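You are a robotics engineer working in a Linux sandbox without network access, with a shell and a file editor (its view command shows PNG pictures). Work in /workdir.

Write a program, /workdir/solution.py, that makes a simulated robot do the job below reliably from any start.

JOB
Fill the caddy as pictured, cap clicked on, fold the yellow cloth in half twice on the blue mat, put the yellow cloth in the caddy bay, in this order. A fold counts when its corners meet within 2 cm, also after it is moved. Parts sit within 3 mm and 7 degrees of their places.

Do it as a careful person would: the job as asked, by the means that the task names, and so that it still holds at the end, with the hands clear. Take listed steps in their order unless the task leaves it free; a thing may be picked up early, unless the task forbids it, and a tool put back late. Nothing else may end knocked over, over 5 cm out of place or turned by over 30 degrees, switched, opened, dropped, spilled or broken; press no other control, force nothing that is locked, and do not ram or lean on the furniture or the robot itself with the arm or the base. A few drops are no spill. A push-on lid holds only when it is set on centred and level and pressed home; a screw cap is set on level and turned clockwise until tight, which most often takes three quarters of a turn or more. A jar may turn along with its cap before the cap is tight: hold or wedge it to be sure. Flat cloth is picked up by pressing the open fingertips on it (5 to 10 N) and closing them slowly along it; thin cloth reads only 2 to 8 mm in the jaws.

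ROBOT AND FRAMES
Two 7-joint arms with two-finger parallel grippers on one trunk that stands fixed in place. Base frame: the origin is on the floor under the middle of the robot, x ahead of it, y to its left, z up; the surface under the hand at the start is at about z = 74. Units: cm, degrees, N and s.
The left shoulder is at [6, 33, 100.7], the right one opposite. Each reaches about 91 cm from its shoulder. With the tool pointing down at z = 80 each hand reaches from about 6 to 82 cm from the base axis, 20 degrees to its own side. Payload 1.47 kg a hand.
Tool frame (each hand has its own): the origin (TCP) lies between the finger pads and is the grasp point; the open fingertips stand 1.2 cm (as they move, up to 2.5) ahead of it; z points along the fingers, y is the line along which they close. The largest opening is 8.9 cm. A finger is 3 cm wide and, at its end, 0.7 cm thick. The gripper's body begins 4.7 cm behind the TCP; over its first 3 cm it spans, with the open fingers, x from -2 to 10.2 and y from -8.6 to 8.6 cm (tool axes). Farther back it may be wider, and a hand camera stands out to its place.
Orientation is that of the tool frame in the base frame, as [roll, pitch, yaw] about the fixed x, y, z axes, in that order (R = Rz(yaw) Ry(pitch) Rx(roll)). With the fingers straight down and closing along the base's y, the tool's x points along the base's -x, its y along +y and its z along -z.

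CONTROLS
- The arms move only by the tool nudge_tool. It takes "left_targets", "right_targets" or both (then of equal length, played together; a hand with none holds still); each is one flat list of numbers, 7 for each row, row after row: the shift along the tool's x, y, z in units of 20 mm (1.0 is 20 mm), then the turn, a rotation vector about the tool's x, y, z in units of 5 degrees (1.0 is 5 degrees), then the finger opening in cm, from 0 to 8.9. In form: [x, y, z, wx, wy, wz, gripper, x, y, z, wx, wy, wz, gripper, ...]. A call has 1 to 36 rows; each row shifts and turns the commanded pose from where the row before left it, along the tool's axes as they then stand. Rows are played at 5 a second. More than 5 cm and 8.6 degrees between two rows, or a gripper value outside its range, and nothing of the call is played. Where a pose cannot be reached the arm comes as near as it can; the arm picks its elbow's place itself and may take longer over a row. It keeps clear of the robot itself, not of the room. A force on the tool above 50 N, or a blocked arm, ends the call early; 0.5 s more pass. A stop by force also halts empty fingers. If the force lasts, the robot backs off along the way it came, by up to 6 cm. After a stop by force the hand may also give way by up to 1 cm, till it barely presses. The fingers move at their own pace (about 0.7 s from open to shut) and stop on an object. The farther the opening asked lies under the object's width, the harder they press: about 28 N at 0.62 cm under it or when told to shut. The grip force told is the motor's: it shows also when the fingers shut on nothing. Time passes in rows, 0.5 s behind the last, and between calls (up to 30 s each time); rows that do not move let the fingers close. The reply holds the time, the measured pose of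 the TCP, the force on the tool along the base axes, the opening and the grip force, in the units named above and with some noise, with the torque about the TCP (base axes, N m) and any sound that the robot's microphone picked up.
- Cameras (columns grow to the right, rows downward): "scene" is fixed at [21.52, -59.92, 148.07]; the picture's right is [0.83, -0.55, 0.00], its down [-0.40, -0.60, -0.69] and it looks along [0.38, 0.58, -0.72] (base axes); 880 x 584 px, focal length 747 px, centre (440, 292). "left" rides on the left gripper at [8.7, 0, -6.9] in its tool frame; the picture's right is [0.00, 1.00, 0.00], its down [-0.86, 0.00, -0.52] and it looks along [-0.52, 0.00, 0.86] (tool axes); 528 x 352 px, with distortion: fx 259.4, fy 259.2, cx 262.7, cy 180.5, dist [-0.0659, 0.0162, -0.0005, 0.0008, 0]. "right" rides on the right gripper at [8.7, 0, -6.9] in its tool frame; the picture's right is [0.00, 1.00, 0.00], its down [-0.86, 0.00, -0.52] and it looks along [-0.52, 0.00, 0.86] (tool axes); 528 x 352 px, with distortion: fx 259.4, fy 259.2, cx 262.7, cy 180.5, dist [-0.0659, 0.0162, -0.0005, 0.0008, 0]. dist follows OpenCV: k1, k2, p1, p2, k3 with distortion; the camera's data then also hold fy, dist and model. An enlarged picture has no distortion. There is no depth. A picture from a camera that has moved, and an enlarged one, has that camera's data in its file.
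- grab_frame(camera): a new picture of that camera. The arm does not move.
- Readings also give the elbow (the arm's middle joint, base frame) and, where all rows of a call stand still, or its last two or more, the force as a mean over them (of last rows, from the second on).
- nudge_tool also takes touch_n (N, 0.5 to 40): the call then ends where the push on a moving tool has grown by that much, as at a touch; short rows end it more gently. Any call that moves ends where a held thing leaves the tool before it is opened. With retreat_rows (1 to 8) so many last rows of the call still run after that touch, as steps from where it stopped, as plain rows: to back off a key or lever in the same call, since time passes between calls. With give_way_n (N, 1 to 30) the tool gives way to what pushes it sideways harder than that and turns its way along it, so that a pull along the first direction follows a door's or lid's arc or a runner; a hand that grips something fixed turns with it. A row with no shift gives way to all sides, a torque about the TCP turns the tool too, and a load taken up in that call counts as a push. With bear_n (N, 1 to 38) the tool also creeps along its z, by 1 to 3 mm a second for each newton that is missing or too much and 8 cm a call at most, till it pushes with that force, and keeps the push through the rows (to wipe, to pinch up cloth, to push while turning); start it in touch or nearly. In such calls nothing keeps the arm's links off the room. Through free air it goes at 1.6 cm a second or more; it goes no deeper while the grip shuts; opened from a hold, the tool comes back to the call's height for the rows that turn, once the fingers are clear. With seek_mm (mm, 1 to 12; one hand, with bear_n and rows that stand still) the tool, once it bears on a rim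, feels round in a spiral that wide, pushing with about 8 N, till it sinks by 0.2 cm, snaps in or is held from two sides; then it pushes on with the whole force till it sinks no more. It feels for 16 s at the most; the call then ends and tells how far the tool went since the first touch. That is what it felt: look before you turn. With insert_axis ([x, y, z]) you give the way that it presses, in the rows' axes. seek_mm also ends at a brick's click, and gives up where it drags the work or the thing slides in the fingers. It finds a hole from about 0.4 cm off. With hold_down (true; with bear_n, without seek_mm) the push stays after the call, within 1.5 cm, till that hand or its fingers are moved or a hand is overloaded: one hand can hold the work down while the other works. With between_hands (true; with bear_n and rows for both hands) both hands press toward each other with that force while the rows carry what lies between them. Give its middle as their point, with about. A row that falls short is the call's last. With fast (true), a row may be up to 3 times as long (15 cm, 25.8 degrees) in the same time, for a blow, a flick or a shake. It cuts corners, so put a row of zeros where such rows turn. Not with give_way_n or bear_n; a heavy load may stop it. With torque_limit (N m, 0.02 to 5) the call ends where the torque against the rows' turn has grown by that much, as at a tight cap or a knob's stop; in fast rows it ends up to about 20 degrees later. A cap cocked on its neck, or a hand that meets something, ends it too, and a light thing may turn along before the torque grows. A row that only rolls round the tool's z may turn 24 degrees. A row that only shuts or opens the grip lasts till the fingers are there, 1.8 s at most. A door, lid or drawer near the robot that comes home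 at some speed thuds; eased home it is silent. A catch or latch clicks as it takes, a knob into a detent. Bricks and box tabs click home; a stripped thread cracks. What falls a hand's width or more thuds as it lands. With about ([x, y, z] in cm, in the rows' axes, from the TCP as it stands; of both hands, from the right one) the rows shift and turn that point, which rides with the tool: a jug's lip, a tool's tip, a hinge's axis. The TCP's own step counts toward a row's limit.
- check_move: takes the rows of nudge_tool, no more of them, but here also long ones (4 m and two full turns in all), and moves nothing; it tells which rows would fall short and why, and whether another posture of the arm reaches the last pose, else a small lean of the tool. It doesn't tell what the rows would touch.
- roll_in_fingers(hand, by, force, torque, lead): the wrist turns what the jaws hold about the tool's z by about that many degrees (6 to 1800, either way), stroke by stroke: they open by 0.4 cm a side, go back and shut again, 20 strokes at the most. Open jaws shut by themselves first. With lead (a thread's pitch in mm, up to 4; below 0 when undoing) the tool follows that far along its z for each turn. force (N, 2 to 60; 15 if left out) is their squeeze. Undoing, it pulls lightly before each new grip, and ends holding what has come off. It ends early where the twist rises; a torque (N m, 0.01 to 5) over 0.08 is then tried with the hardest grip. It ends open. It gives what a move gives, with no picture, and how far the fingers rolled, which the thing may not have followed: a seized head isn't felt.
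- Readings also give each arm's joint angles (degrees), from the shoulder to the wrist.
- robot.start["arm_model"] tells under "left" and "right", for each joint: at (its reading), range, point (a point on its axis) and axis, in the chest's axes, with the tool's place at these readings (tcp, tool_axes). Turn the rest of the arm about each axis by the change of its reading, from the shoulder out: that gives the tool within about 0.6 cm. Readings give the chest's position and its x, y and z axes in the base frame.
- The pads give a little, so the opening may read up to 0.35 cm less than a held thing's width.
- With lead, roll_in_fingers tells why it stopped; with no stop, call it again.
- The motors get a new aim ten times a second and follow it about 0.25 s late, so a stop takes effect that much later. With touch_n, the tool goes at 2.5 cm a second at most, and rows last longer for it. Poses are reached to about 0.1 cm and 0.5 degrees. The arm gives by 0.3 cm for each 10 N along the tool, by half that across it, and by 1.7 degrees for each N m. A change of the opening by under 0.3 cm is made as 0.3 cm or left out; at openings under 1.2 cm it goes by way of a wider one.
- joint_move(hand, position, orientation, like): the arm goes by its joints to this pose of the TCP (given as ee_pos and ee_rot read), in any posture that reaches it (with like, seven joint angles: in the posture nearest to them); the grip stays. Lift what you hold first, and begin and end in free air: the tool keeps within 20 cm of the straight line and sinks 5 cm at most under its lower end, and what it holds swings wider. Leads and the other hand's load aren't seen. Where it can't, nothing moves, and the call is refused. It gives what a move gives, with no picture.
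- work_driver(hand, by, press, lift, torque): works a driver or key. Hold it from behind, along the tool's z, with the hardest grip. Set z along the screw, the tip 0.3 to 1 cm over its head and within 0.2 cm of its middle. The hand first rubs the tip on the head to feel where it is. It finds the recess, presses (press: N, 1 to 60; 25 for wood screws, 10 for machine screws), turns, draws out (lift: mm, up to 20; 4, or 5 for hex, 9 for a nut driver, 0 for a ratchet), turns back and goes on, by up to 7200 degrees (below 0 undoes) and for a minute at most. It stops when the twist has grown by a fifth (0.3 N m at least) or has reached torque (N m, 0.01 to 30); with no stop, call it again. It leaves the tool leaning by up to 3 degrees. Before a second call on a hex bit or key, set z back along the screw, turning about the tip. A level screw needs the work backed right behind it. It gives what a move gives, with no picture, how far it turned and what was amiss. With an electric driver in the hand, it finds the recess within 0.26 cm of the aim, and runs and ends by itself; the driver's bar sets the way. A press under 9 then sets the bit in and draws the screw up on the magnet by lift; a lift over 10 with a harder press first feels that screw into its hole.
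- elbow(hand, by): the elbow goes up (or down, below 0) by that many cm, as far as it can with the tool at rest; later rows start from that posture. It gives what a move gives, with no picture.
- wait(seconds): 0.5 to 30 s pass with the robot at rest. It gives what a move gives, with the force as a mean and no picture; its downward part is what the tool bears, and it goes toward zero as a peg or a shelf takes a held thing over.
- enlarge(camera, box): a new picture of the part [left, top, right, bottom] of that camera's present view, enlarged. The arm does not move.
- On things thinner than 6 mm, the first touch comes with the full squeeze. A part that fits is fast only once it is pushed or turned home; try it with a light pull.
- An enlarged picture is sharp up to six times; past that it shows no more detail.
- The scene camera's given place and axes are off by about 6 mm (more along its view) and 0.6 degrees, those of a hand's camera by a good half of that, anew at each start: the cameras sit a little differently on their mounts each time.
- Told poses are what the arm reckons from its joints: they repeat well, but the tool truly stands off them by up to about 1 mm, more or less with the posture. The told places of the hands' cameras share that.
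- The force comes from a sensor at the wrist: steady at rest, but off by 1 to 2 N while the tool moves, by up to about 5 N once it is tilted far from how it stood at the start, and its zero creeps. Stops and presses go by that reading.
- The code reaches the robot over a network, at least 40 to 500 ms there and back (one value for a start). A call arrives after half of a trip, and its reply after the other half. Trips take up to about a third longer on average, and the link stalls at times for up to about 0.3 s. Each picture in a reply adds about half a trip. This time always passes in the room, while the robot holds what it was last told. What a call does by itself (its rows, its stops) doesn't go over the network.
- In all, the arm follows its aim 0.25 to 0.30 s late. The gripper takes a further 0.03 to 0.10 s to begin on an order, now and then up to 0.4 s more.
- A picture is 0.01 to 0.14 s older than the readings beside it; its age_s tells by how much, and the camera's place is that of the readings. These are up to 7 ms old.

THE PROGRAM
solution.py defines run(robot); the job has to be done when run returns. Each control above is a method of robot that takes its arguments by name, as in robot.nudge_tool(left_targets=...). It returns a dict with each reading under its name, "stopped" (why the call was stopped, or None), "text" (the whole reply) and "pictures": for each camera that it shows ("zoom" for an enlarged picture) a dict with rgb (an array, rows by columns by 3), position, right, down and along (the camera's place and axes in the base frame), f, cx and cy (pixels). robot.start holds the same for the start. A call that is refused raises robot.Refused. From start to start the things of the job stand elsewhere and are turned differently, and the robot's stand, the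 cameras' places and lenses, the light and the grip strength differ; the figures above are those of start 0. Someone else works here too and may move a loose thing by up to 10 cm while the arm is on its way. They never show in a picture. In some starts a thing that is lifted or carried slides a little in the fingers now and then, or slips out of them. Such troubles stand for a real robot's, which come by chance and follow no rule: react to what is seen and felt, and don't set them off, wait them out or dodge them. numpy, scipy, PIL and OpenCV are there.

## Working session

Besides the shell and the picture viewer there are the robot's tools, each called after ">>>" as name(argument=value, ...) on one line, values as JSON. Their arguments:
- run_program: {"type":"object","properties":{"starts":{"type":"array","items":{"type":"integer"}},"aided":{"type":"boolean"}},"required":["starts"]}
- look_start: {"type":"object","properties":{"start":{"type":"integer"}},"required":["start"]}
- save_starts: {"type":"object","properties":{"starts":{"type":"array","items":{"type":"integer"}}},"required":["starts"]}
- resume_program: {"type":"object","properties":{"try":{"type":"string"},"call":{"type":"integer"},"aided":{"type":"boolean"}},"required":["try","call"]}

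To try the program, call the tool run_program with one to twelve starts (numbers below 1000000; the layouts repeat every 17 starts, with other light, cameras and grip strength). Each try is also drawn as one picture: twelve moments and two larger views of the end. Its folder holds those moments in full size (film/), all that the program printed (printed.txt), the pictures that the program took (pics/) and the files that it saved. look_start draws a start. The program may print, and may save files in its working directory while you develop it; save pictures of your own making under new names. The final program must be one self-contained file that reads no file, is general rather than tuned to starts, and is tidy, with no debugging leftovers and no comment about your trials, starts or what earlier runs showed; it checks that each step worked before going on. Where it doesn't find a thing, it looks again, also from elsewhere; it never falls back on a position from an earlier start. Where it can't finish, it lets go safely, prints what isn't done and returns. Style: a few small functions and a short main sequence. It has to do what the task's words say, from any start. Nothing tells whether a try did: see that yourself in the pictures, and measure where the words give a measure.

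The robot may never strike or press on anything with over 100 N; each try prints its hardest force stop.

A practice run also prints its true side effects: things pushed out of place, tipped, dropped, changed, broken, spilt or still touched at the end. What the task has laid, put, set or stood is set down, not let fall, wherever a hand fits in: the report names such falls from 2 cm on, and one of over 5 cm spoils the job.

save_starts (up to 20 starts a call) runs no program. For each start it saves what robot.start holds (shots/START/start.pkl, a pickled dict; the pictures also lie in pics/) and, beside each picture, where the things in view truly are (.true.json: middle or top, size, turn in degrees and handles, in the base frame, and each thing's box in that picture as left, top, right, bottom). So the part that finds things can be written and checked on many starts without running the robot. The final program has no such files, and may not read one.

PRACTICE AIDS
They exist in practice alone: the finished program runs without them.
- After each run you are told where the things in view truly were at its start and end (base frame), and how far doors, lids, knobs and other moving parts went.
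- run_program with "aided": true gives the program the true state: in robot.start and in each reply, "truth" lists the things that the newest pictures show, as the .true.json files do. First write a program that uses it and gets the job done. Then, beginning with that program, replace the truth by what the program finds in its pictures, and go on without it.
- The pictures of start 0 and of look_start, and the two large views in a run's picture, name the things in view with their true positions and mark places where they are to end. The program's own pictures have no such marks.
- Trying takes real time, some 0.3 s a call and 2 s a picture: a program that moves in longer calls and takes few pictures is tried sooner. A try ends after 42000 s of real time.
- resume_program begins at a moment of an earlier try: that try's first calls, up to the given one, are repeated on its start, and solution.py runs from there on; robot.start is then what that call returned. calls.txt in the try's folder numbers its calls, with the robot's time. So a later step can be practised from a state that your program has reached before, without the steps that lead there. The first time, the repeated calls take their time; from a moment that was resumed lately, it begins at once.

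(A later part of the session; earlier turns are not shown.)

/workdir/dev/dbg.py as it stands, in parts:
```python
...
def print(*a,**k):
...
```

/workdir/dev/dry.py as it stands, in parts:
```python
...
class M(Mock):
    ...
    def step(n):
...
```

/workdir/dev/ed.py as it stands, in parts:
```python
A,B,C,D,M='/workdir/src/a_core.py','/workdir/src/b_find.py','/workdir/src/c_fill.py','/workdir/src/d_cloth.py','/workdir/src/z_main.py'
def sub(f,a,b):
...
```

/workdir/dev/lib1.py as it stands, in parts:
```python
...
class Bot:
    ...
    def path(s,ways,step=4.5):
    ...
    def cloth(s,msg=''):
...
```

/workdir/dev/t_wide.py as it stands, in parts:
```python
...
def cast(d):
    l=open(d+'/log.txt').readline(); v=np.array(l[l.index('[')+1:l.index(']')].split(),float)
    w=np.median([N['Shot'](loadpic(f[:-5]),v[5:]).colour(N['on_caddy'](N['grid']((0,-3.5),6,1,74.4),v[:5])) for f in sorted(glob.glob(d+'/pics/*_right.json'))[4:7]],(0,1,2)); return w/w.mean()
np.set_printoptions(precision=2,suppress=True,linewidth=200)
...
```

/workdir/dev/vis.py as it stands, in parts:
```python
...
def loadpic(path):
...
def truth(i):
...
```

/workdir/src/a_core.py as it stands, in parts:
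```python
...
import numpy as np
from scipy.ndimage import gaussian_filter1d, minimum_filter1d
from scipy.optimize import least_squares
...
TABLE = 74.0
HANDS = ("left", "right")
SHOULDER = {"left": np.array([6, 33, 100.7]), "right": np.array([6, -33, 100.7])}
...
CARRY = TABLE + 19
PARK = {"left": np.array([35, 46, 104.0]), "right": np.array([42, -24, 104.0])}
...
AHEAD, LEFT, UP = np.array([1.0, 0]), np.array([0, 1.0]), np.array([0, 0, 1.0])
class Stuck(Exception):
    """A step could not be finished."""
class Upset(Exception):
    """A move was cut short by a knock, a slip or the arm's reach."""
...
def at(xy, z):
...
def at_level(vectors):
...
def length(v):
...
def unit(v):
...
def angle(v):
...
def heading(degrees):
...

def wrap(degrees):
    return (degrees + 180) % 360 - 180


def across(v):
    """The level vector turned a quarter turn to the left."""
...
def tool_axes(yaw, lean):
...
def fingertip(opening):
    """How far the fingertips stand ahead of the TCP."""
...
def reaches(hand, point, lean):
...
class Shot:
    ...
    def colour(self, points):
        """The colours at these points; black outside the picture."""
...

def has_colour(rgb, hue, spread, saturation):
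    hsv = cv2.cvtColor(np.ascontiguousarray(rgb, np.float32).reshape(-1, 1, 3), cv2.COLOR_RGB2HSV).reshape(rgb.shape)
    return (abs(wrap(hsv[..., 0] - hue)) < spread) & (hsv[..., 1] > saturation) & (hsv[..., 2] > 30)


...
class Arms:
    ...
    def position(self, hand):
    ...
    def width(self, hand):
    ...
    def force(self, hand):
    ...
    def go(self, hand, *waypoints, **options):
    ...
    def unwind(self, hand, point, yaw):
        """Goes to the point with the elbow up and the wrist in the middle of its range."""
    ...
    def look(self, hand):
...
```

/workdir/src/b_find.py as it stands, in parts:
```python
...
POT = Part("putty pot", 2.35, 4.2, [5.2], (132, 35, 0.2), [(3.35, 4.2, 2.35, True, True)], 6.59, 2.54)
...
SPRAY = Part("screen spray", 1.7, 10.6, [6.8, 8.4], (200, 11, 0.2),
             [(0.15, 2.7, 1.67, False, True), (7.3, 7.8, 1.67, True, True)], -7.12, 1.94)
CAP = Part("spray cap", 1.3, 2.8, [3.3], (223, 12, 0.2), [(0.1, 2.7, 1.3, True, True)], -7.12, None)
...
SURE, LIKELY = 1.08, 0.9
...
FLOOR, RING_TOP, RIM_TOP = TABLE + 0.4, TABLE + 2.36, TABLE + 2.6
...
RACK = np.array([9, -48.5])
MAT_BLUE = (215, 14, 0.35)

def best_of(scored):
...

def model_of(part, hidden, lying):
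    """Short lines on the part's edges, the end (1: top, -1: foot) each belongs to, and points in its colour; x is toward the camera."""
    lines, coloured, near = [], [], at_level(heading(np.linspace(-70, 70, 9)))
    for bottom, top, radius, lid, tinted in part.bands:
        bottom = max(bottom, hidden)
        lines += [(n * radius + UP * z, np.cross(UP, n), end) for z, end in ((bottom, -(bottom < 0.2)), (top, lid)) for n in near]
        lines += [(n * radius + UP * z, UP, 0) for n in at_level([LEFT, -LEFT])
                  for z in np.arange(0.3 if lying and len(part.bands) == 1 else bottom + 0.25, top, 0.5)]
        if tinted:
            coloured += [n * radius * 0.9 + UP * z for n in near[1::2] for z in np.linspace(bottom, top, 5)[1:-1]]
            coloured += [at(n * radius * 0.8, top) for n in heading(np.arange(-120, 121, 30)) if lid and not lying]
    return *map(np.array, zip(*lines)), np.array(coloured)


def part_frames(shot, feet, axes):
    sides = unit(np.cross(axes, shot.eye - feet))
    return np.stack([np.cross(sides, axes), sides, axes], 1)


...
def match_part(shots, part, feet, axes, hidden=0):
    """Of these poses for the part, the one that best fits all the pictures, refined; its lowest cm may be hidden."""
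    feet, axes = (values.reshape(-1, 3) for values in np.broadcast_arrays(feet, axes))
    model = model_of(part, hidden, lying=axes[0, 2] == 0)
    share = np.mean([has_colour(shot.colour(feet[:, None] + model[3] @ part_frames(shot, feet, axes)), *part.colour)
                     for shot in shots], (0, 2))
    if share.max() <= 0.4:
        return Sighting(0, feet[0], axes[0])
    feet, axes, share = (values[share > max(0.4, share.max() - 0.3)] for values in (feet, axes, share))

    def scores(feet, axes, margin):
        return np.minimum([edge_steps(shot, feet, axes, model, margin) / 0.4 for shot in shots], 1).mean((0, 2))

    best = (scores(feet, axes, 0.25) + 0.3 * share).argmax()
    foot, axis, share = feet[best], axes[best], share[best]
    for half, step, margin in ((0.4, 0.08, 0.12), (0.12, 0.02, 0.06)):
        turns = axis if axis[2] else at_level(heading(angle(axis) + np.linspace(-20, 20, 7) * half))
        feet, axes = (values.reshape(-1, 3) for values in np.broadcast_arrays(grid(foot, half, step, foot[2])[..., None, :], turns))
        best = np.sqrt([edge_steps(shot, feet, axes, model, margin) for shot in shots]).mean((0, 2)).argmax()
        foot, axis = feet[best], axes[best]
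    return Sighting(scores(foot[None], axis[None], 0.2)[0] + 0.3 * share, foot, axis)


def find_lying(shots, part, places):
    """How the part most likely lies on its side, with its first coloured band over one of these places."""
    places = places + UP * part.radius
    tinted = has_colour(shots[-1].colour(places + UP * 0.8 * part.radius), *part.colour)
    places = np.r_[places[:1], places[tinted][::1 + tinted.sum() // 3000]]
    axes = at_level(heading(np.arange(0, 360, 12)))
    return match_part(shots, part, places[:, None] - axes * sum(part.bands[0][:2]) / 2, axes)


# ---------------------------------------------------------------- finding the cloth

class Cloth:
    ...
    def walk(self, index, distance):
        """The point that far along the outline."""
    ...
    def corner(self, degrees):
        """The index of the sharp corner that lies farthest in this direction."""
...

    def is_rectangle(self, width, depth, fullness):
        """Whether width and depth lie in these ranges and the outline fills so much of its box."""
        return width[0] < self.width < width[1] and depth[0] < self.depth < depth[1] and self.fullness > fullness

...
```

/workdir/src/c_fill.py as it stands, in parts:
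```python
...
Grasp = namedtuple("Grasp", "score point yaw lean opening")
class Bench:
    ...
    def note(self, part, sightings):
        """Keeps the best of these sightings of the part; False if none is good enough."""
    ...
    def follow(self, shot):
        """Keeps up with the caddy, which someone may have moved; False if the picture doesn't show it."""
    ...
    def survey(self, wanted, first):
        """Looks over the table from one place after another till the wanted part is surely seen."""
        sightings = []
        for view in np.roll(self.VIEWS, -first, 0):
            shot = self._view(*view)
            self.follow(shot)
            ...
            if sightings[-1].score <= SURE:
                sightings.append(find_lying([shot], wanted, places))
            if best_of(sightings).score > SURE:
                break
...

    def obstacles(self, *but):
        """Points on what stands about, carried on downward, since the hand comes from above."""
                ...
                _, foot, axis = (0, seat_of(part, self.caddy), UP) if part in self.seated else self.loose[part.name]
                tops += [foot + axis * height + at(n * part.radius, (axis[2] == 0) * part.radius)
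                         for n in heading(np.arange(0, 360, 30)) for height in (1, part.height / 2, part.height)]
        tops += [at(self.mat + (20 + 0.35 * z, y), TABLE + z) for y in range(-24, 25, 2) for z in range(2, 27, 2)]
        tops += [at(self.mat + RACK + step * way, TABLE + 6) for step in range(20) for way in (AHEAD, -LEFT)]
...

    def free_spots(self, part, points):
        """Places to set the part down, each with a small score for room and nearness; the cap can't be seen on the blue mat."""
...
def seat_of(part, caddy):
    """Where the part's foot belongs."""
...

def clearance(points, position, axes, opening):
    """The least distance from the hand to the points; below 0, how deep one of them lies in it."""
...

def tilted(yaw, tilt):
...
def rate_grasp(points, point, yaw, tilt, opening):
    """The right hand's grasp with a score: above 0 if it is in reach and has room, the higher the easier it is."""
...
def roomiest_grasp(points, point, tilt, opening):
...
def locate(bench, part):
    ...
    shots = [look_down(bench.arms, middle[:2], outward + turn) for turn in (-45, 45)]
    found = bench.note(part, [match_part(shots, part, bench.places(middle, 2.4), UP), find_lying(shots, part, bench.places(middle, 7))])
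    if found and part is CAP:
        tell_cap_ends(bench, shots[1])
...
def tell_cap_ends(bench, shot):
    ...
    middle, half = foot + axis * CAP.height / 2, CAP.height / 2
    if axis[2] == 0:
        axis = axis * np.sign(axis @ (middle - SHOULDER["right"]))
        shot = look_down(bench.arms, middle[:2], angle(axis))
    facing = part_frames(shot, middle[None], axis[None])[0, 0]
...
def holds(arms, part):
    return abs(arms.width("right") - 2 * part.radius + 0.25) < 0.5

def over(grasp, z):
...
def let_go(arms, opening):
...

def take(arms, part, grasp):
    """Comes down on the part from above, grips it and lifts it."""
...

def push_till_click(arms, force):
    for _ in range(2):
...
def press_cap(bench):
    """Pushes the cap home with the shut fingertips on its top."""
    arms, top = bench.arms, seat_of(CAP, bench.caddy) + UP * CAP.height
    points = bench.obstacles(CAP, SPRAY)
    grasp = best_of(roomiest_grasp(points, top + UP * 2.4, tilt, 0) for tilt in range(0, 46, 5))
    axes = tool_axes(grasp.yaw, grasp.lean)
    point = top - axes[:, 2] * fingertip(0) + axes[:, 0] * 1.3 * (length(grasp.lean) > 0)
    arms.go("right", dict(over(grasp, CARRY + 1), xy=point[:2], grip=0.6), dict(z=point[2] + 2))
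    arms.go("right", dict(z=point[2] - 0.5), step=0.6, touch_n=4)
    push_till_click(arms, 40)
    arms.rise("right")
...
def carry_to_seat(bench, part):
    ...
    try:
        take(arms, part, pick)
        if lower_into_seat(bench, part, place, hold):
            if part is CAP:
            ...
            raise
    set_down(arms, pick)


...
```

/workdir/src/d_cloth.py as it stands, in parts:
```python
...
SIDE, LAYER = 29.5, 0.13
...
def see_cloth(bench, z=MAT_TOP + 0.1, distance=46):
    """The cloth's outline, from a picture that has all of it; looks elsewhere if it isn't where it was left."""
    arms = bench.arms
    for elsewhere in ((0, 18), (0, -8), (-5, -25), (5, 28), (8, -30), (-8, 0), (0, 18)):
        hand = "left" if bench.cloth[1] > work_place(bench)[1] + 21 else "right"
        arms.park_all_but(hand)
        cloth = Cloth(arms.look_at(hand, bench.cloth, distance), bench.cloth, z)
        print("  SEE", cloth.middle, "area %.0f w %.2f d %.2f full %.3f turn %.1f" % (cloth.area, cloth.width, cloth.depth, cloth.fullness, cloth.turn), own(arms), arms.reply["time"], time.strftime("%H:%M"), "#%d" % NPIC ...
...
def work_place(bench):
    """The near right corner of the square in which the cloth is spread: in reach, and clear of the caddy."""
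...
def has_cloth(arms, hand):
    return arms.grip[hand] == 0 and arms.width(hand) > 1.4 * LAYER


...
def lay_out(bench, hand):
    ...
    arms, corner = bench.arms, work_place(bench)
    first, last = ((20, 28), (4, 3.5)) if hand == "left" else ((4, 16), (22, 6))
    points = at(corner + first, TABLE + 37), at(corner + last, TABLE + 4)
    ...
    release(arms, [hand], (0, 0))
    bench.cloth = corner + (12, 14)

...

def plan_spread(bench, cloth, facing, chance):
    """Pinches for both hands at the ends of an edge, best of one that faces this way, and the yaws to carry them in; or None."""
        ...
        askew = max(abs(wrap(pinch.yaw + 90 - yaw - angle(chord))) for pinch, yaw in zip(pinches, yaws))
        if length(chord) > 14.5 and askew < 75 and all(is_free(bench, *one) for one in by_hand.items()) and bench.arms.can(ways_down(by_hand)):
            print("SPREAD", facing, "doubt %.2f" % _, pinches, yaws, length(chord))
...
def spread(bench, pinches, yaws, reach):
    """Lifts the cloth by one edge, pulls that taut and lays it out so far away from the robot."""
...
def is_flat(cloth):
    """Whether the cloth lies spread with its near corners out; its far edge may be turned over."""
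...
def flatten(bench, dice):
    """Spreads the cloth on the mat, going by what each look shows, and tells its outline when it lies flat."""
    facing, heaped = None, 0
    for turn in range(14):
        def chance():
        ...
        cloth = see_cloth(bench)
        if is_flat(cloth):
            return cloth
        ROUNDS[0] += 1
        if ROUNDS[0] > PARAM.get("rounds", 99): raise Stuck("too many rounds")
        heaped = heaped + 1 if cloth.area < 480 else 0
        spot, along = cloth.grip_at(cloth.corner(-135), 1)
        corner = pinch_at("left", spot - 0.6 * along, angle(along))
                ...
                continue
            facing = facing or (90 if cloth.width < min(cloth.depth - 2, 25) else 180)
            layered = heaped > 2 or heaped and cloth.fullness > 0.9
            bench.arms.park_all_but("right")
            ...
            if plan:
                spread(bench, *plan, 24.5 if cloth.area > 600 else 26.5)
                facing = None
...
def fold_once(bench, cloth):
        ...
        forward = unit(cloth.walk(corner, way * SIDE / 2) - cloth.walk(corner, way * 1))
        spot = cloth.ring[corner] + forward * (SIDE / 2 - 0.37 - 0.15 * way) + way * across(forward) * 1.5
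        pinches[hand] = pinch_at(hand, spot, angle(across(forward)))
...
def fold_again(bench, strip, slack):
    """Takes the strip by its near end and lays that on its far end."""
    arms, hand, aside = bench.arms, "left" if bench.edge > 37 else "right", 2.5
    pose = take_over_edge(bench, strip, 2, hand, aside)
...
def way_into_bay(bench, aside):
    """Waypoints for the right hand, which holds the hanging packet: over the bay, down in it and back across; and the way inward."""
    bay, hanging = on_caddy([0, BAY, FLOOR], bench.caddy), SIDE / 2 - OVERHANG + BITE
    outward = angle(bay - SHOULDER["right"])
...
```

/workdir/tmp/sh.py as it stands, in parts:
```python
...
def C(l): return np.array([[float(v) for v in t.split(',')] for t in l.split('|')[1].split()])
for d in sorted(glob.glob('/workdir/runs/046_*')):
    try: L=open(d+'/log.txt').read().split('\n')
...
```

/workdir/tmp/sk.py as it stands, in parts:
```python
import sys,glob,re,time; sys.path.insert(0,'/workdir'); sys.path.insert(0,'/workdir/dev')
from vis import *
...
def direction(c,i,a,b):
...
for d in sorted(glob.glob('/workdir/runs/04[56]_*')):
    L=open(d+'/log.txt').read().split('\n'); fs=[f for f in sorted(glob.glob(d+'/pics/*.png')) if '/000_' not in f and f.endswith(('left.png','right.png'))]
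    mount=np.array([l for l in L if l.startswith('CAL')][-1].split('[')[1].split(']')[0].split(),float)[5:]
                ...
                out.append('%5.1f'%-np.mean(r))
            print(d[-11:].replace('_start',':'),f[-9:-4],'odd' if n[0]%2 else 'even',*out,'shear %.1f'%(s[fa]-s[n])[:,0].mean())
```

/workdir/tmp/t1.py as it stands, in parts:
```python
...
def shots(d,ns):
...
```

View /workdir/tmp/a.png

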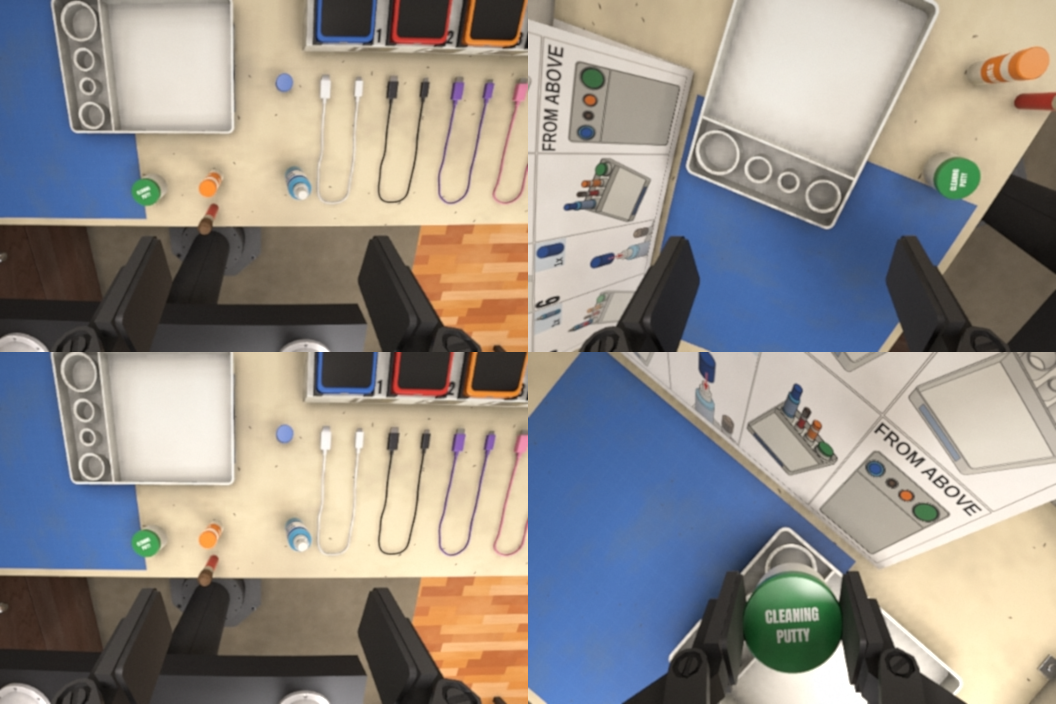

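```bash
cd /workdir; cp -r src tmp/src_046; cat > tmp/e1.py <<'E'
import sys; sys.path.insert(0,'dev'); from ed import *
# ---- finding
sub(B,"model = model_of(part, hidden, lying=axes[0, 2] == 0)","model = model_of(part, hidden, lying=axes[0, 2] < 0.7)")
sub(B,"""        turns = axis if axis[2] else at_level(heading(angle(axis) + np.linspace(-20, 20, 7) * half))
""","""        turns = np.unique(sloping(angle(axis) + np.linspace(-20, 20, 7) * half, axis[2]), axis=0)
""")
s=open(B).read(); i=s.index('def find_lying'); j=s.index('# ---------------------------------------------------------------- finding the cloth')
open(B,'w').write(s[:i]+'''def find_lying(shots, part, places, rise):
    """How the part most likely lies with its axis rising by this angle and its first coloured band over one of these places."""
    (level, slope), band = heading(rise), sum(part.bands[0][:2]) / 2
    places = places + UP * (part.radius * level + max(band * slope, (band - part.height) * slope))
    tinted = has_colour(shots[-1].colour(places + UP * 0.8 * part.radius * level), *part.colour)
    places = np.r_[places[:1], places[tinted][::1 + tinted.sum() // 3000]]
    axes = sloping(np.arange(0, 360, 12), slope)
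    return match_part(shots, part, places[:, None] - axes * band, axes)


def find_fallen(shots, part, places, rises):
    """The part lying flat or, a little less likely, upside down, on top of the caddy's walls or leaning on them."""
    odd = [find_lying(shots, part, places + UP * (RIM_TOP - FLOOR), 0)] + [find_lying(shots, part, places, rise) for rise in rises]
    odd += [match_part(shots, part, places + UP * part.height, -UP)] * (part is POT)
    return [find_lying(shots, part, places, 0)] + [sighting._replace(score=sighting.score - 0.04) for sighting in odd]


'''+s[j:])
sub(A,'''def wrap(degrees):''','''def sloping(degrees, slope):
    """Unit vectors with these headings and this upward part."""
    return at_level(heading(degrees)) * np.sqrt(1 - slope ** 2) + UP * slope


def wrap(degrees):''')
# ---- fill
sub(C,"sightings.append(find_lying([shot], wanted, places))","sightings += find_fallen([shot], wanted, places, (-55, -25, 25, 55))")
sub(C,'''                tops += [foot + axis * height + at(n * part.radius, (axis[2] == 0) * part.radius)
                         for n in heading(np.arange(0, 360, 30)) for height in (1, part.height / 2, part.height)]
''','''                tops += list(hull_of(part, foot, axis))
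''')
sub(C,'''def clearance(points,''','''def hull_of(part, foot, axis):
    """Points on rings around the part, from its foot to its top."""
    side = at(heading(angle(axis) + 90), 0)
    ring = heading(np.arange(0, 360, 30)) @ [side, np.cross(axis, side)] * part.radius
    return np.concatenate([foot + axis * height + ring for height in np.linspace(0, part.height, 5)])


def clearance(points,''')
sub(C,'''    found = bench.note(part, [match_part(shots, part, bench.places(middle, 2.4), UP), find_lying(shots, part, bench.places(middle, 7))])
''','''    sightings = [match_part(shots, part, bench.places(middle, 2.4), UP)]
    if axis[2] < 1 or sightings[0].score < SURE:
        sightings += find_fallen(shots, part, bench.places(middle, 7), range(-60, 80, 8))
    found = bench.note(part, sightings)
''')
sub(C,'''    if axis[2] == 0:
        axis = axis * np.sign(axis @ (middle - SHOULDER["right"]))
''','''    if axis[2] < 1:
        axis = axis * np.sign(axis[2] or axis @ (middle - SHOULDER["right"]))
''')
sub(C,"2 * part.radius + 0.25) < 0.5","2 * part.radius + 0.3) < 0.65")
s=open(C).read(); i=s.index('def take(arms'); j=s.index('def push_till_click')
open(C,'w').write(s[:i]+'''def height_to_pass(points, held, xy, axes, opening):
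    """The least z of the TCP at which the hand has room and the held points (tool axes) pass over what stands below."""
    hanging = held @ axes.T
    below = length(points[:, None, :2] - xy - hanging[:, :2]) < 1.4
    z = np.max(points[:, 2:] - hanging[:, 2], where=below, initial=RIM_TOP - hanging[:, 2].min()) + 1.3
    return next((z for z in np.arange(z, CARRY) if clearance(points, at(xy, z), axes, opening) > 0.8), CARRY)


def way_across(points, hull, pick, place):
    """Waypoints from over one grasp to over the other, kept low so that a part that slips has not far to fall."""
    held, shares = (hull - pick.point) @ tool_axes(pick.yaw, pick.lean), np.linspace(0, 1, 13)
    steps = np.linspace(*[(*grasp.point[:2], grasp.yaw, grasp.lean @ heading(grasp.yaw)) for grasp in (pick, place)], len(shares))
    ways = []
    for bow in (0, 6, -6):
        xys = steps[:, :2] + np.outer(np.sin(np.pi * shares) * bow, across(unit(steps[-1, :2] - steps[0, :2])))
        zs = maximum_filter1d([height_to_pass(points, held, xy, tilted(*step[2:]), pick.opening) for xy, step in zip(xys, steps)], 3)
        way = [dict(p=at(xy, z), yaw=yaw, lean=heading(yaw) * tilt) for xy, z, (yaw, tilt) in zip(xys, zs, steps[:, 2:])]
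        ways.append((zs.mean() + abs(bow) / 6 + sum(not reaches("right", stop["p"], stop["lean"]) for stop in way), way))
    return min(ways, key=lambda one: one[0])[1]


def carry(bench, part, pick, place):
    """Comes down on the part from above, grips it and carries it over its new place."""
    arms, way = bench.arms, way_across(bench.obstacles(part), hull_of(part, *bench.loose[part.name][1:]), pick, place)
    print("WAY", np.array([stop["p"][2] - TABLE for stop in way]).round(1))
    arms.go("right", dict(over(pick, TABLE + 16), grip=pick.opening), dict(z=max(pick.point[2] + 3, TABLE + part.height + 3.5)))
    if not arms.go("right", dict(p=pick.point), step=1.5, touch_n=4):
        raise Upset("the hand met something")
    arms.go("right", dict(p=pick.point), dict(grip=2 * part.radius - 1.3))
    print("  held", arms.width("right"), arms.position("right") - pick.point, arms.force("right"))
    if not holds(arms, part):
        raise Upset("the part is not in the fingers")
    along(arms, part, way)


def along(arms, part, way):
    arms.go("right", way[0], {}, *way[1:], step=3)


def set_down(arms, grasp):
    """Lowers the part, which is over the grasp's place, till it bears and lets it go."""
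    arms.go("right", dict(z=grasp.point[2] + 2.5), step=3)
    arms.go("right", dict(z=grasp.point[2] - 0.8), step=0.6, touch_n=3)
    print("  set down", arms.position("right") - grasp.point, arms.width("right"))
    let_go(arms, grasp.opening)


def grasp_fallen(points, part, foot, axis, goal):
    """The best grasp of the fallen part from which a tilt of the hand makes its axis rise by the goal; and that tilt."""
    rise, floor = np.degrees(np.arcsin(axis[2])), hull_of(part, foot, axis)[:, 2].min()
    turns = [(turn, 1) for turn in range(0, 360, 10)] if rise == -90 else [(0, 1), (180, -1)]
    turns += [(90, 0), (-90, 0)] * (part is POT and goal == axis[2])
    plans = [(Grasp(-9, *[None] * 4), None)]
    for (turn, way), tilt, share in product(turns, range(-30, 61, 10), (0.55, 0.75, 0.35) if part.height > 5 else (0.55,)):
        yaw, spot = angle(axis) + turn, foot + axis * max(part.height * share, 1.8)
        axes, new_tilt = tilted(yaw, tilt), tilt + way * (goal - rise)
        for sink in (min(spot[2] - floor, part.radius) - 0.25, 0.7 if way else -1.1) if -30 <= new_tilt <= 60 else ():
            point = spot + UP * (1.5 * abs(axes[2, 0]) - sink) - axes[:, 2] * fingertip(2 * part.radius)
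            plans.append((rate_grasp(points, point, yaw, tilt, 2 * part.radius + 1), new_tilt))
    return max(plans, key=lambda plan: plan[0].score)


def turn_over(bench, part):
    """Stands a fallen part up or, if there is no room for that, lays it down where there is."""
    points, (_, foot, axis) = bench.obstacles(part), bench.loose[part.name]
    for goal in (90, 0):
        (pick, tilt), plans = grasp_fallen(points, part, foot, axis, goal), []
        for (bonus, spot), yaw in product(bench.free_spots(part, points), range(0, 360, 20)) if pick.score > 0 else ():
            swing = tilted(yaw, tilt) @ tool_axes(pick.yaw, pick.lean).T
            new_axis = UP if goal else at((swing @ axis)[:2], 0)
            new_foot = spot if goal else spot + UP * part.radius - new_axis * part.height / 2
            place = rate_grasp(points, new_foot + swing @ (pick.point - foot), yaw, tilt, pick.opening)
            if place.score > 0 and (goal or grasp_fallen(points, part, new_foot, new_axis, 90)[0].score > 0.3):
                plans.append(place._replace(score=place.score + bonus))
        if plans:
            print("STAND", part.name, goal, pick, best_of(plans))
            carry(bench, part, pick, best_of(plans))
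            set_down(bench.arms, best_of(plans))
            return bench.arms.unwind("right", PARK["right"], 0)
    roll_out(bench, part)


def presses_on(points, spot):
    """Ways to put the shut fingertips on this spot; leaning ones bear with a corner."""
    return [rate_grasp(points, spot - tilted(yaw, tilt) @ (-1.3 * (tilt > 0), 0, fingertip(0)), yaw, tilt, 0)
            for yaw, tilt in product(range(0, 360, 10), range(0, 46, 5))]


def roll_out(bench, part):
    """Rolls a lying part that is too close to something toward its freer side, under the shut fingertips."""
    arms, points, (_, foot, axis) = bench.arms, bench.obstacles(part), bench.loose[part.name]
    aside = max((at(heading(angle(axis) + turn), 0) for turn in (90, -90)),
                key=lambda side: grasp_fallen(points, part, foot + 2 * side, axis, 0)[0].score)
    top = foot + UP * part.radius + aside * max(1.7 - part.radius, 0)
    press = max((press for share in (0.5, 0.3, 0.7) for press in presses_on(points, top + axis * part.height * share)),
                key=lambda press: press.score + 0.3 * abs(heading(press.yaw) @ aside[:2]))
    print("ROLL", part.name, aside, press)
    if press.score < -0.3:
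        raise Stuck(f"the fallen {part.name} is out of reach")
    arms.go("right", dict(over(press, TABLE + 16), grip=0), dict(z=press.point[2] + 2))
    arms.go("right", dict(z=press.point[2] - 0.6), step=0.5, touch_n=2)
    arms.go("right", dict(p=arms.position("right") + aside * 1.6 * part.radius - UP * 0.1), step=0.5)
    arms.rise("right")


def lower_into_seat(bench, part, grasp, hold):
    """Lowers the held part into its seat, after a look that shows the seat still under it; True if it went in."""
    arms, seat = bench.arms, grasp.point - UP * hold
    for back in (None, 0, 10, 0, 16):
        if back is not None:
            seat = seat_of(part, bench.caddy)
            arms.go("right", dict(z=CARRY), dict(over(grasp, CARRY), xy=seat[:2] + unit(bench.caddy[:2] - seat[:2]) * back), step=3)
        seen = bench.follow(arms.look("right"))
        print("OVER", seen, bench.caddy, truth(arms, "white caddy"), truth(arms, part.name), arms.position("right"), "#%d" % NPIC[0])
        if not holds(arms, part):
            raise Upset("the part is not in the fingers")
        if not seen or length(seat_of(part, bench.caddy) - seat) > 1:
            continue
        goal = seat_of(part, bench.caddy) + UP * hold
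        arms.go("right", dict(xy=goal[:2]), dict(p=goal + UP * 3.4), step=3)
        arms.go("right", dict(p=goal - UP * 0.6), step=0.6, touch_n=6)
        print("  down", arms.position("right") - goal, arms.force("right"), arms.reply["stopped"] is not None)
        if arms.position("right")[2] > goal[2] + 0.6:
            arms.go("right", {}, {}, bear_n=8, seek_mm=4, insert_axis=[float(v) for v in -tool_axes(grasp.yaw, grasp.lean)[2]])
            print("  seek", arms.position("right") - goal, arms.reply["stopped"], arms.reply["time"])
        if arms.position("right")[2] < goal[2] + (0.6 if part is CAP else 1.2):
            return True
    return False


'''+s[j:])
sub(C,'''    arms, top = bench.arms, seat_of(CAP, bench.caddy) + UP * CAP.height
    points = bench.obstacles(CAP, SPRAY)
    grasp = best_of(roomiest_grasp(points, top + UP * 2.4, tilt, 0) for tilt in range(0, 46, 5))
    axes = tool_axes(grasp.yaw, grasp.lean)
    point = top - axes[:, 2] * fingertip(0) + axes[:, 0] * 1.3 * (length(grasp.lean) > 0)
    arms.go("right", dict(over(grasp, CARRY + 1), xy=point[:2], grip=0.6), dict(z=point[2] + 2))
    arms.go("right", dict(z=point[2] - 0.5), step=0.6, touch_n=4)
''','''    arms = bench.arms
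    press = best_of(presses_on(bench.obstacles(CAP, SPRAY), seat_of(CAP, bench.caddy) + UP * CAP.height))
    arms.go("right", dict(over(press, CARRY + 1), grip=0.6), dict(z=press.point[2] + 2))
    arms.go("right", dict(z=press.point[2] - 0.5), step=0.6, touch_n=4)
''')
sub(C,"        take(arms, part, pick)\n        if lower","        carry(bench, part, pick, place)\n        if lower")
sub(C,'''            raise
    set_down(arms, pick)''','''            raise
    arms.go("right", dict(z=CARRY), over(pick, CARRY), step=3)
    set_down(arms, pick)''')
sub(A,"gaussian_filter1d, minimum_filter1d","gaussian_filter1d, maximum_filter1d, minimum_filter1d")
# ---- cloth
sub(D,"arms.width(hand) > 1.4 * LAYER\n","arms.width(hand) > 0.8 * LAYER\n")
sub(D,"((20, 28), (4, 3.5)) if hand","((22, 30), (9, 4)) if hand")
sub(D,"bench.cloth = corner + (12, 14)","bench.cloth = corner + (14, 14)")
sub(D,"(SIDE / 2 - 0.37 - 0.15 * way)","(SIDE / 2 - 0.42)")
sub(D,'''else "right", 2.5''','''else "right", 1.7''')
sub(D,'''def plan_spread(''','''def keep_apart(pinches):
    """Whether the nearer hand stays clear of the arm that reaches past it."""
    chord, far = pinches["left"].spot - pinches["right"].spot, max(HANDS, key=lambda hand: pinches[hand].spot[0])
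    beside = chord @ across(unit(pinches[far].spot - SHOULDER[far][:2]))
    return length(chord) > 18 and beside > 10 or length(chord) > 23.5 and beside > 2


def plan_spread(''')
sub(D,"if length(chord) > 14.5 and askew","if keep_apart(by_hand) and askew")
E
python3 tmp/e1.py; sed -n '/^def spread/,/^def fold_once/p' src/d_cloth.py | head -5; python3 - <<'E'
import sys,glob,json; sys.path.insert(0,'/workdir/dev'); sys.path.insert(0,'/workdir')
from vis import *
g={}; exec(open('/workdir/src/a_core.py').read()+open('/workdir/src/b_find.py').read(),g)
np.set_printoptions(precision=2,suppress=True)
import re
for d in sorted(glob.glob('/workdir/runs/046_*')):
    t=open(d+'/log.txt').read(); l=t.split('\n')[0]; v=np.array(l[l.index('[')+1:l.index(']')].split(),float)
    fs=[f[:-5] for f in sorted(glob.glob(d+'/pics/*_right.json'))]
    w=np.median([g['Shot'](loadpic(f),v[5:]).colour(g['on_caddy'](g['grid']((0,-3.5),6,1,74.4),v[:5])) for f in fs[4:7]],(0,1,2)); w=w/w.mean()
    cap=np.array(re.search(r'note spray cap \[.*?\] \[(.*?)\]',t)[1].split(),float)
    S=[];Mm=[]
    for f in fs[1:7]:
        sh=g['Shot'](loadpic(f),v[5:],w); pts=cap+g['model_of'](g['CAP'],0,False)[3]@g['part_frames'](sh,cap[None],g['UP'][None])[0]
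        c=sh.colour(pts); ok=g['has_colour'](c,*g['CAP'].colour)
        if ok.mean()>0.8: S+=list(cv2.cvtColor(c[ok][None].astype(np.float32),cv2.COLOR_RGB2HSV)[0])
        c=sh.colour(g['grid']((60,10),15,0.5,74.1)); ok=g['has_colour'](c,*g['MAT_BLUE'])
        if ok.sum(): Mm+=list(cv2.cvtColor(c[ok][None].astype(np.float32),cv2.COLOR_RGB2HSV)[0])
    S,Mm=np.array(S),np.array(Mm)
    print(d[-2:],'cap s',np.percentile(S[:,1],[5,50,95]),'h',np.percentile(S[:,0],[5,50,95]).round(),'mat s',np.percentile(Mm[:,1],[5,50,95]),'h',np.percentile(Mm[:,0],[5,50,95]).round())
E
```

```text
def spread(bench, pinches, yaws, reach):
    """Lifts the cloth by one edge, pulls that taut and lays it out so far away from the robot."""
    arms, middle = bench.arms, work_place(bench) + (0, SIDE / 2)
    pinch_up(arms, pinches, 5)
    bench.cloth = middle + (11, 0)
34 cap s [0.23 0.48 0.59] h [218. 219. 220.] mat s [0.52 0.58 0.61] h [215. 216. 217.]
36 cap s [0.23 0.45 0.63] h [219. 221. 224.] mat s [0.54 0.59 0.62] h [216. 217. 218.]
40 cap s [0.28 0.47 0.62] h [220. 222. 226.] mat s [0.55 0.61 0.63] h [217. 218. 219.]
41 cap s [0.23 0.42 0.56] h [221. 223. 226.] mat s [0.55 0.6  0.63] h [218. 218. 219.]
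42 cap s [0.27 0.46 0.65] h [220. 222. 226.] mat s [0.55 0.61 0.64] h [217. 218. 219.]
44 cap s [0.29 0.54 0.67] h [220. 222. 226.] mat s [0.56 0.61 0.64] h [218. 219. 219.]
45 cap s [0.25 0.47 0.58] h [221. 223. 226.] mat s [0.56 0.62 0.64] h [218. 219. 219.]
46 cap s [0.23 0.45 0.58] h [222. 224. 229.] mat s [0.54 0.61 0.63] h [218. 219. 220.]
47 cap s [0.23 0.43 0.64] h [220. 222. 227.] mat s [0.55 0.61 0.63] h [218. 218. 219.]
48 cap s [0.27 0.46 0.59] h [221. 222. 225.] mat s [0.55 0.61 0.63] h [218. 218. 219.]
49 cap s [0.28 0.47 0.57] h [221. 222. 225.] mat s [0.55 0.61 0.64] h [218. 218. 219.]
50 cap s [0.24 0.36 0.63] h [221. 225. 229.] mat s [0.52 0.59 0.62] h [218. 219. 220.]
```

```bash
cd /workdir; cat > tmp/e2.py <<'E'
import sys; sys.path.insert(0,'dev'); from ed import *
sub(B,"MAT_BLUE = (215, 14, 0.35)","MAT_BLUE, BARE_MAT = (215, 14, 0.35), (218, 5, 0.51)")
sub(B,"""    tinted = has_colour(shots[-1].colour(places + UP * 0.8 * part.radius * level), *part.colour)
""","""    colours = shots[-1].colour(places + UP * 0.8 * part.radius * level)
    tinted = has_colour(colours, *part.colour) & ~has_colour(colours, *BARE_MAT)
""")
sub(B,'''    def is_rectangle(self''','''    def direction(self, index, first, last):
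        """The outline's mean direction between these distances along it."""
        return unit(np.linspace(-1, 1, 40) @ [self.walk(index, distance) for distance in np.linspace(first, last, 40)])

    def skew(self):
        """By how many degrees the side edges lean to the left of square with the near edge."""
        corners = [(self.corner(self.turn - way * 135), way) for way in (1, -1)]
        return np.degrees(np.mean([-way * self.direction(index, 3 * way, 20 * way) @ self.direction(index, -4 * way, -25 * way)
                                   for index, way in corners]))

    def is_rectangle(self''')
sub(D,'''def spread(bench, pinches, yaws, reach):
    """Lifts the cloth by one edge, pulls that taut and lays it out so far away from the robot."""
    arms, middle = bench.arms, work_place(bench) + (0, SIDE / 2)
''','''def spread(bench, pinches, yaws, reach, hemmed):
    """Lifts the cloth by one edge, pulls that taut and lays it out so far; if hemmed, with its right edge in the left hand's reach."""
    arms, middle = bench.arms, work_place(bench) + (0, SIDE / 2)
    middle[1] = max(middle[1], middle[0] - 33.3) if hemmed else middle[1]
''')
sub(D,'''    facing, heaped = None, 0
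    for turn in range(14):''','''    facing, heaped, skew = None, 0, 0
    for turn in range(16):''')
sub(D,'''        if is_flat(cloth):
            return cloth
''','''        if is_flat(cloth):
            print("  skew %.2f" % cloth.skew())
            if cloth.skew() < skew or turn > 12:
                return cloth
            facing, skew = 180, skew + 0.6
''')
sub(D,'''            facing = facing or (90 if cloth.width < min(cloth.depth - 2, 25) else 180)
''','''            hemmed = cloth.area > 480 and max(cloth.width, cloth.depth) < 28.6
            facing = facing or (-90 if hemmed else 90 if cloth.width < cloth.depth - 2 else 180)
''')
sub(D,"24.5 if cloth.area > 600 else 26.5)","24.5 if cloth.area > 600 else 26.5, hemmed)")
E
python3 tmp/e2.py; sed -i "s/print(d\[-11:\].replace('_start',':'),f\[-9:-4\],/print(d[-11:].replace('_start',':'),'%.2f'%cl.skew(),/" tmp/sk.py; python3 tmp/sk.py | sort -k2 -n | cut -c1-60
```

```text
046:50 -2.21 even  -1.9  -1.9  -1.8 shear 0.6
046:50 -1.80 even  -2.1  -1.0  -3.8 shear 0.9
046:41 -1.79 even  -1.5  -1.7  -1.5 shear 0.4
/045:3 -1.40 even  -1.3  -1.3  -1.1 shear 0.4
045:16 -1.38 even  -1.3  -1.3  -1.1 shear 0.6
/045:4 -1.37 even  -1.2  -1.8  -1.1 shear 0.2
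/045:1 -1.32 even  -1.3  -1.3  -1.3 shear 0.2
046:46 -1.04 even  -1.0  -1.0  -1.1 shear -0.1
046:45 -0.84 even  -1.0  -1.3  -0.8 shear 0.2
045:11 -0.65 even  -0.6  -0.7  -0.5 shear 0.2
/045:5 -0.55 even  -0.3  -0.2  -0.4 shear 0.1
046:47 -0.53 even  -0.4  -0.5  -0.5 shear 0.2
046:42 -0.31 even  -0.3  -0.5  -0.0 shear 0.0
045:14 -0.30 even  -0.3  -0.4  -0.4 shear 0.3
046:49 0.43 odd   0.4   0.1   0.7 shear -0.7
046:42 0.72 odd   0.2   0.8   0.5 shear -1.4
046:34 0.75 odd   0.6   0.8   0.5 shear -0.6
/045:9 1.02 odd   0.8   0.9   0.9 shear -0.4
/045:7 1.14 odd   1.2   0.9   1.1 shear -0.8
/045:2 1.17 odd   1.2   0.5   1.4 shear -0.7
/045:8 1.30 odd   1.5   1.9   1.5 shear -1.5
046:49 1.57 odd   1.6   1.4   1.7 shear -1.0
/045:0 1.66 odd   1.5   1.7   1.4 shear -1.1
046:40 2.05 odd   2.2   2.1   2.2 shear -1.7
```

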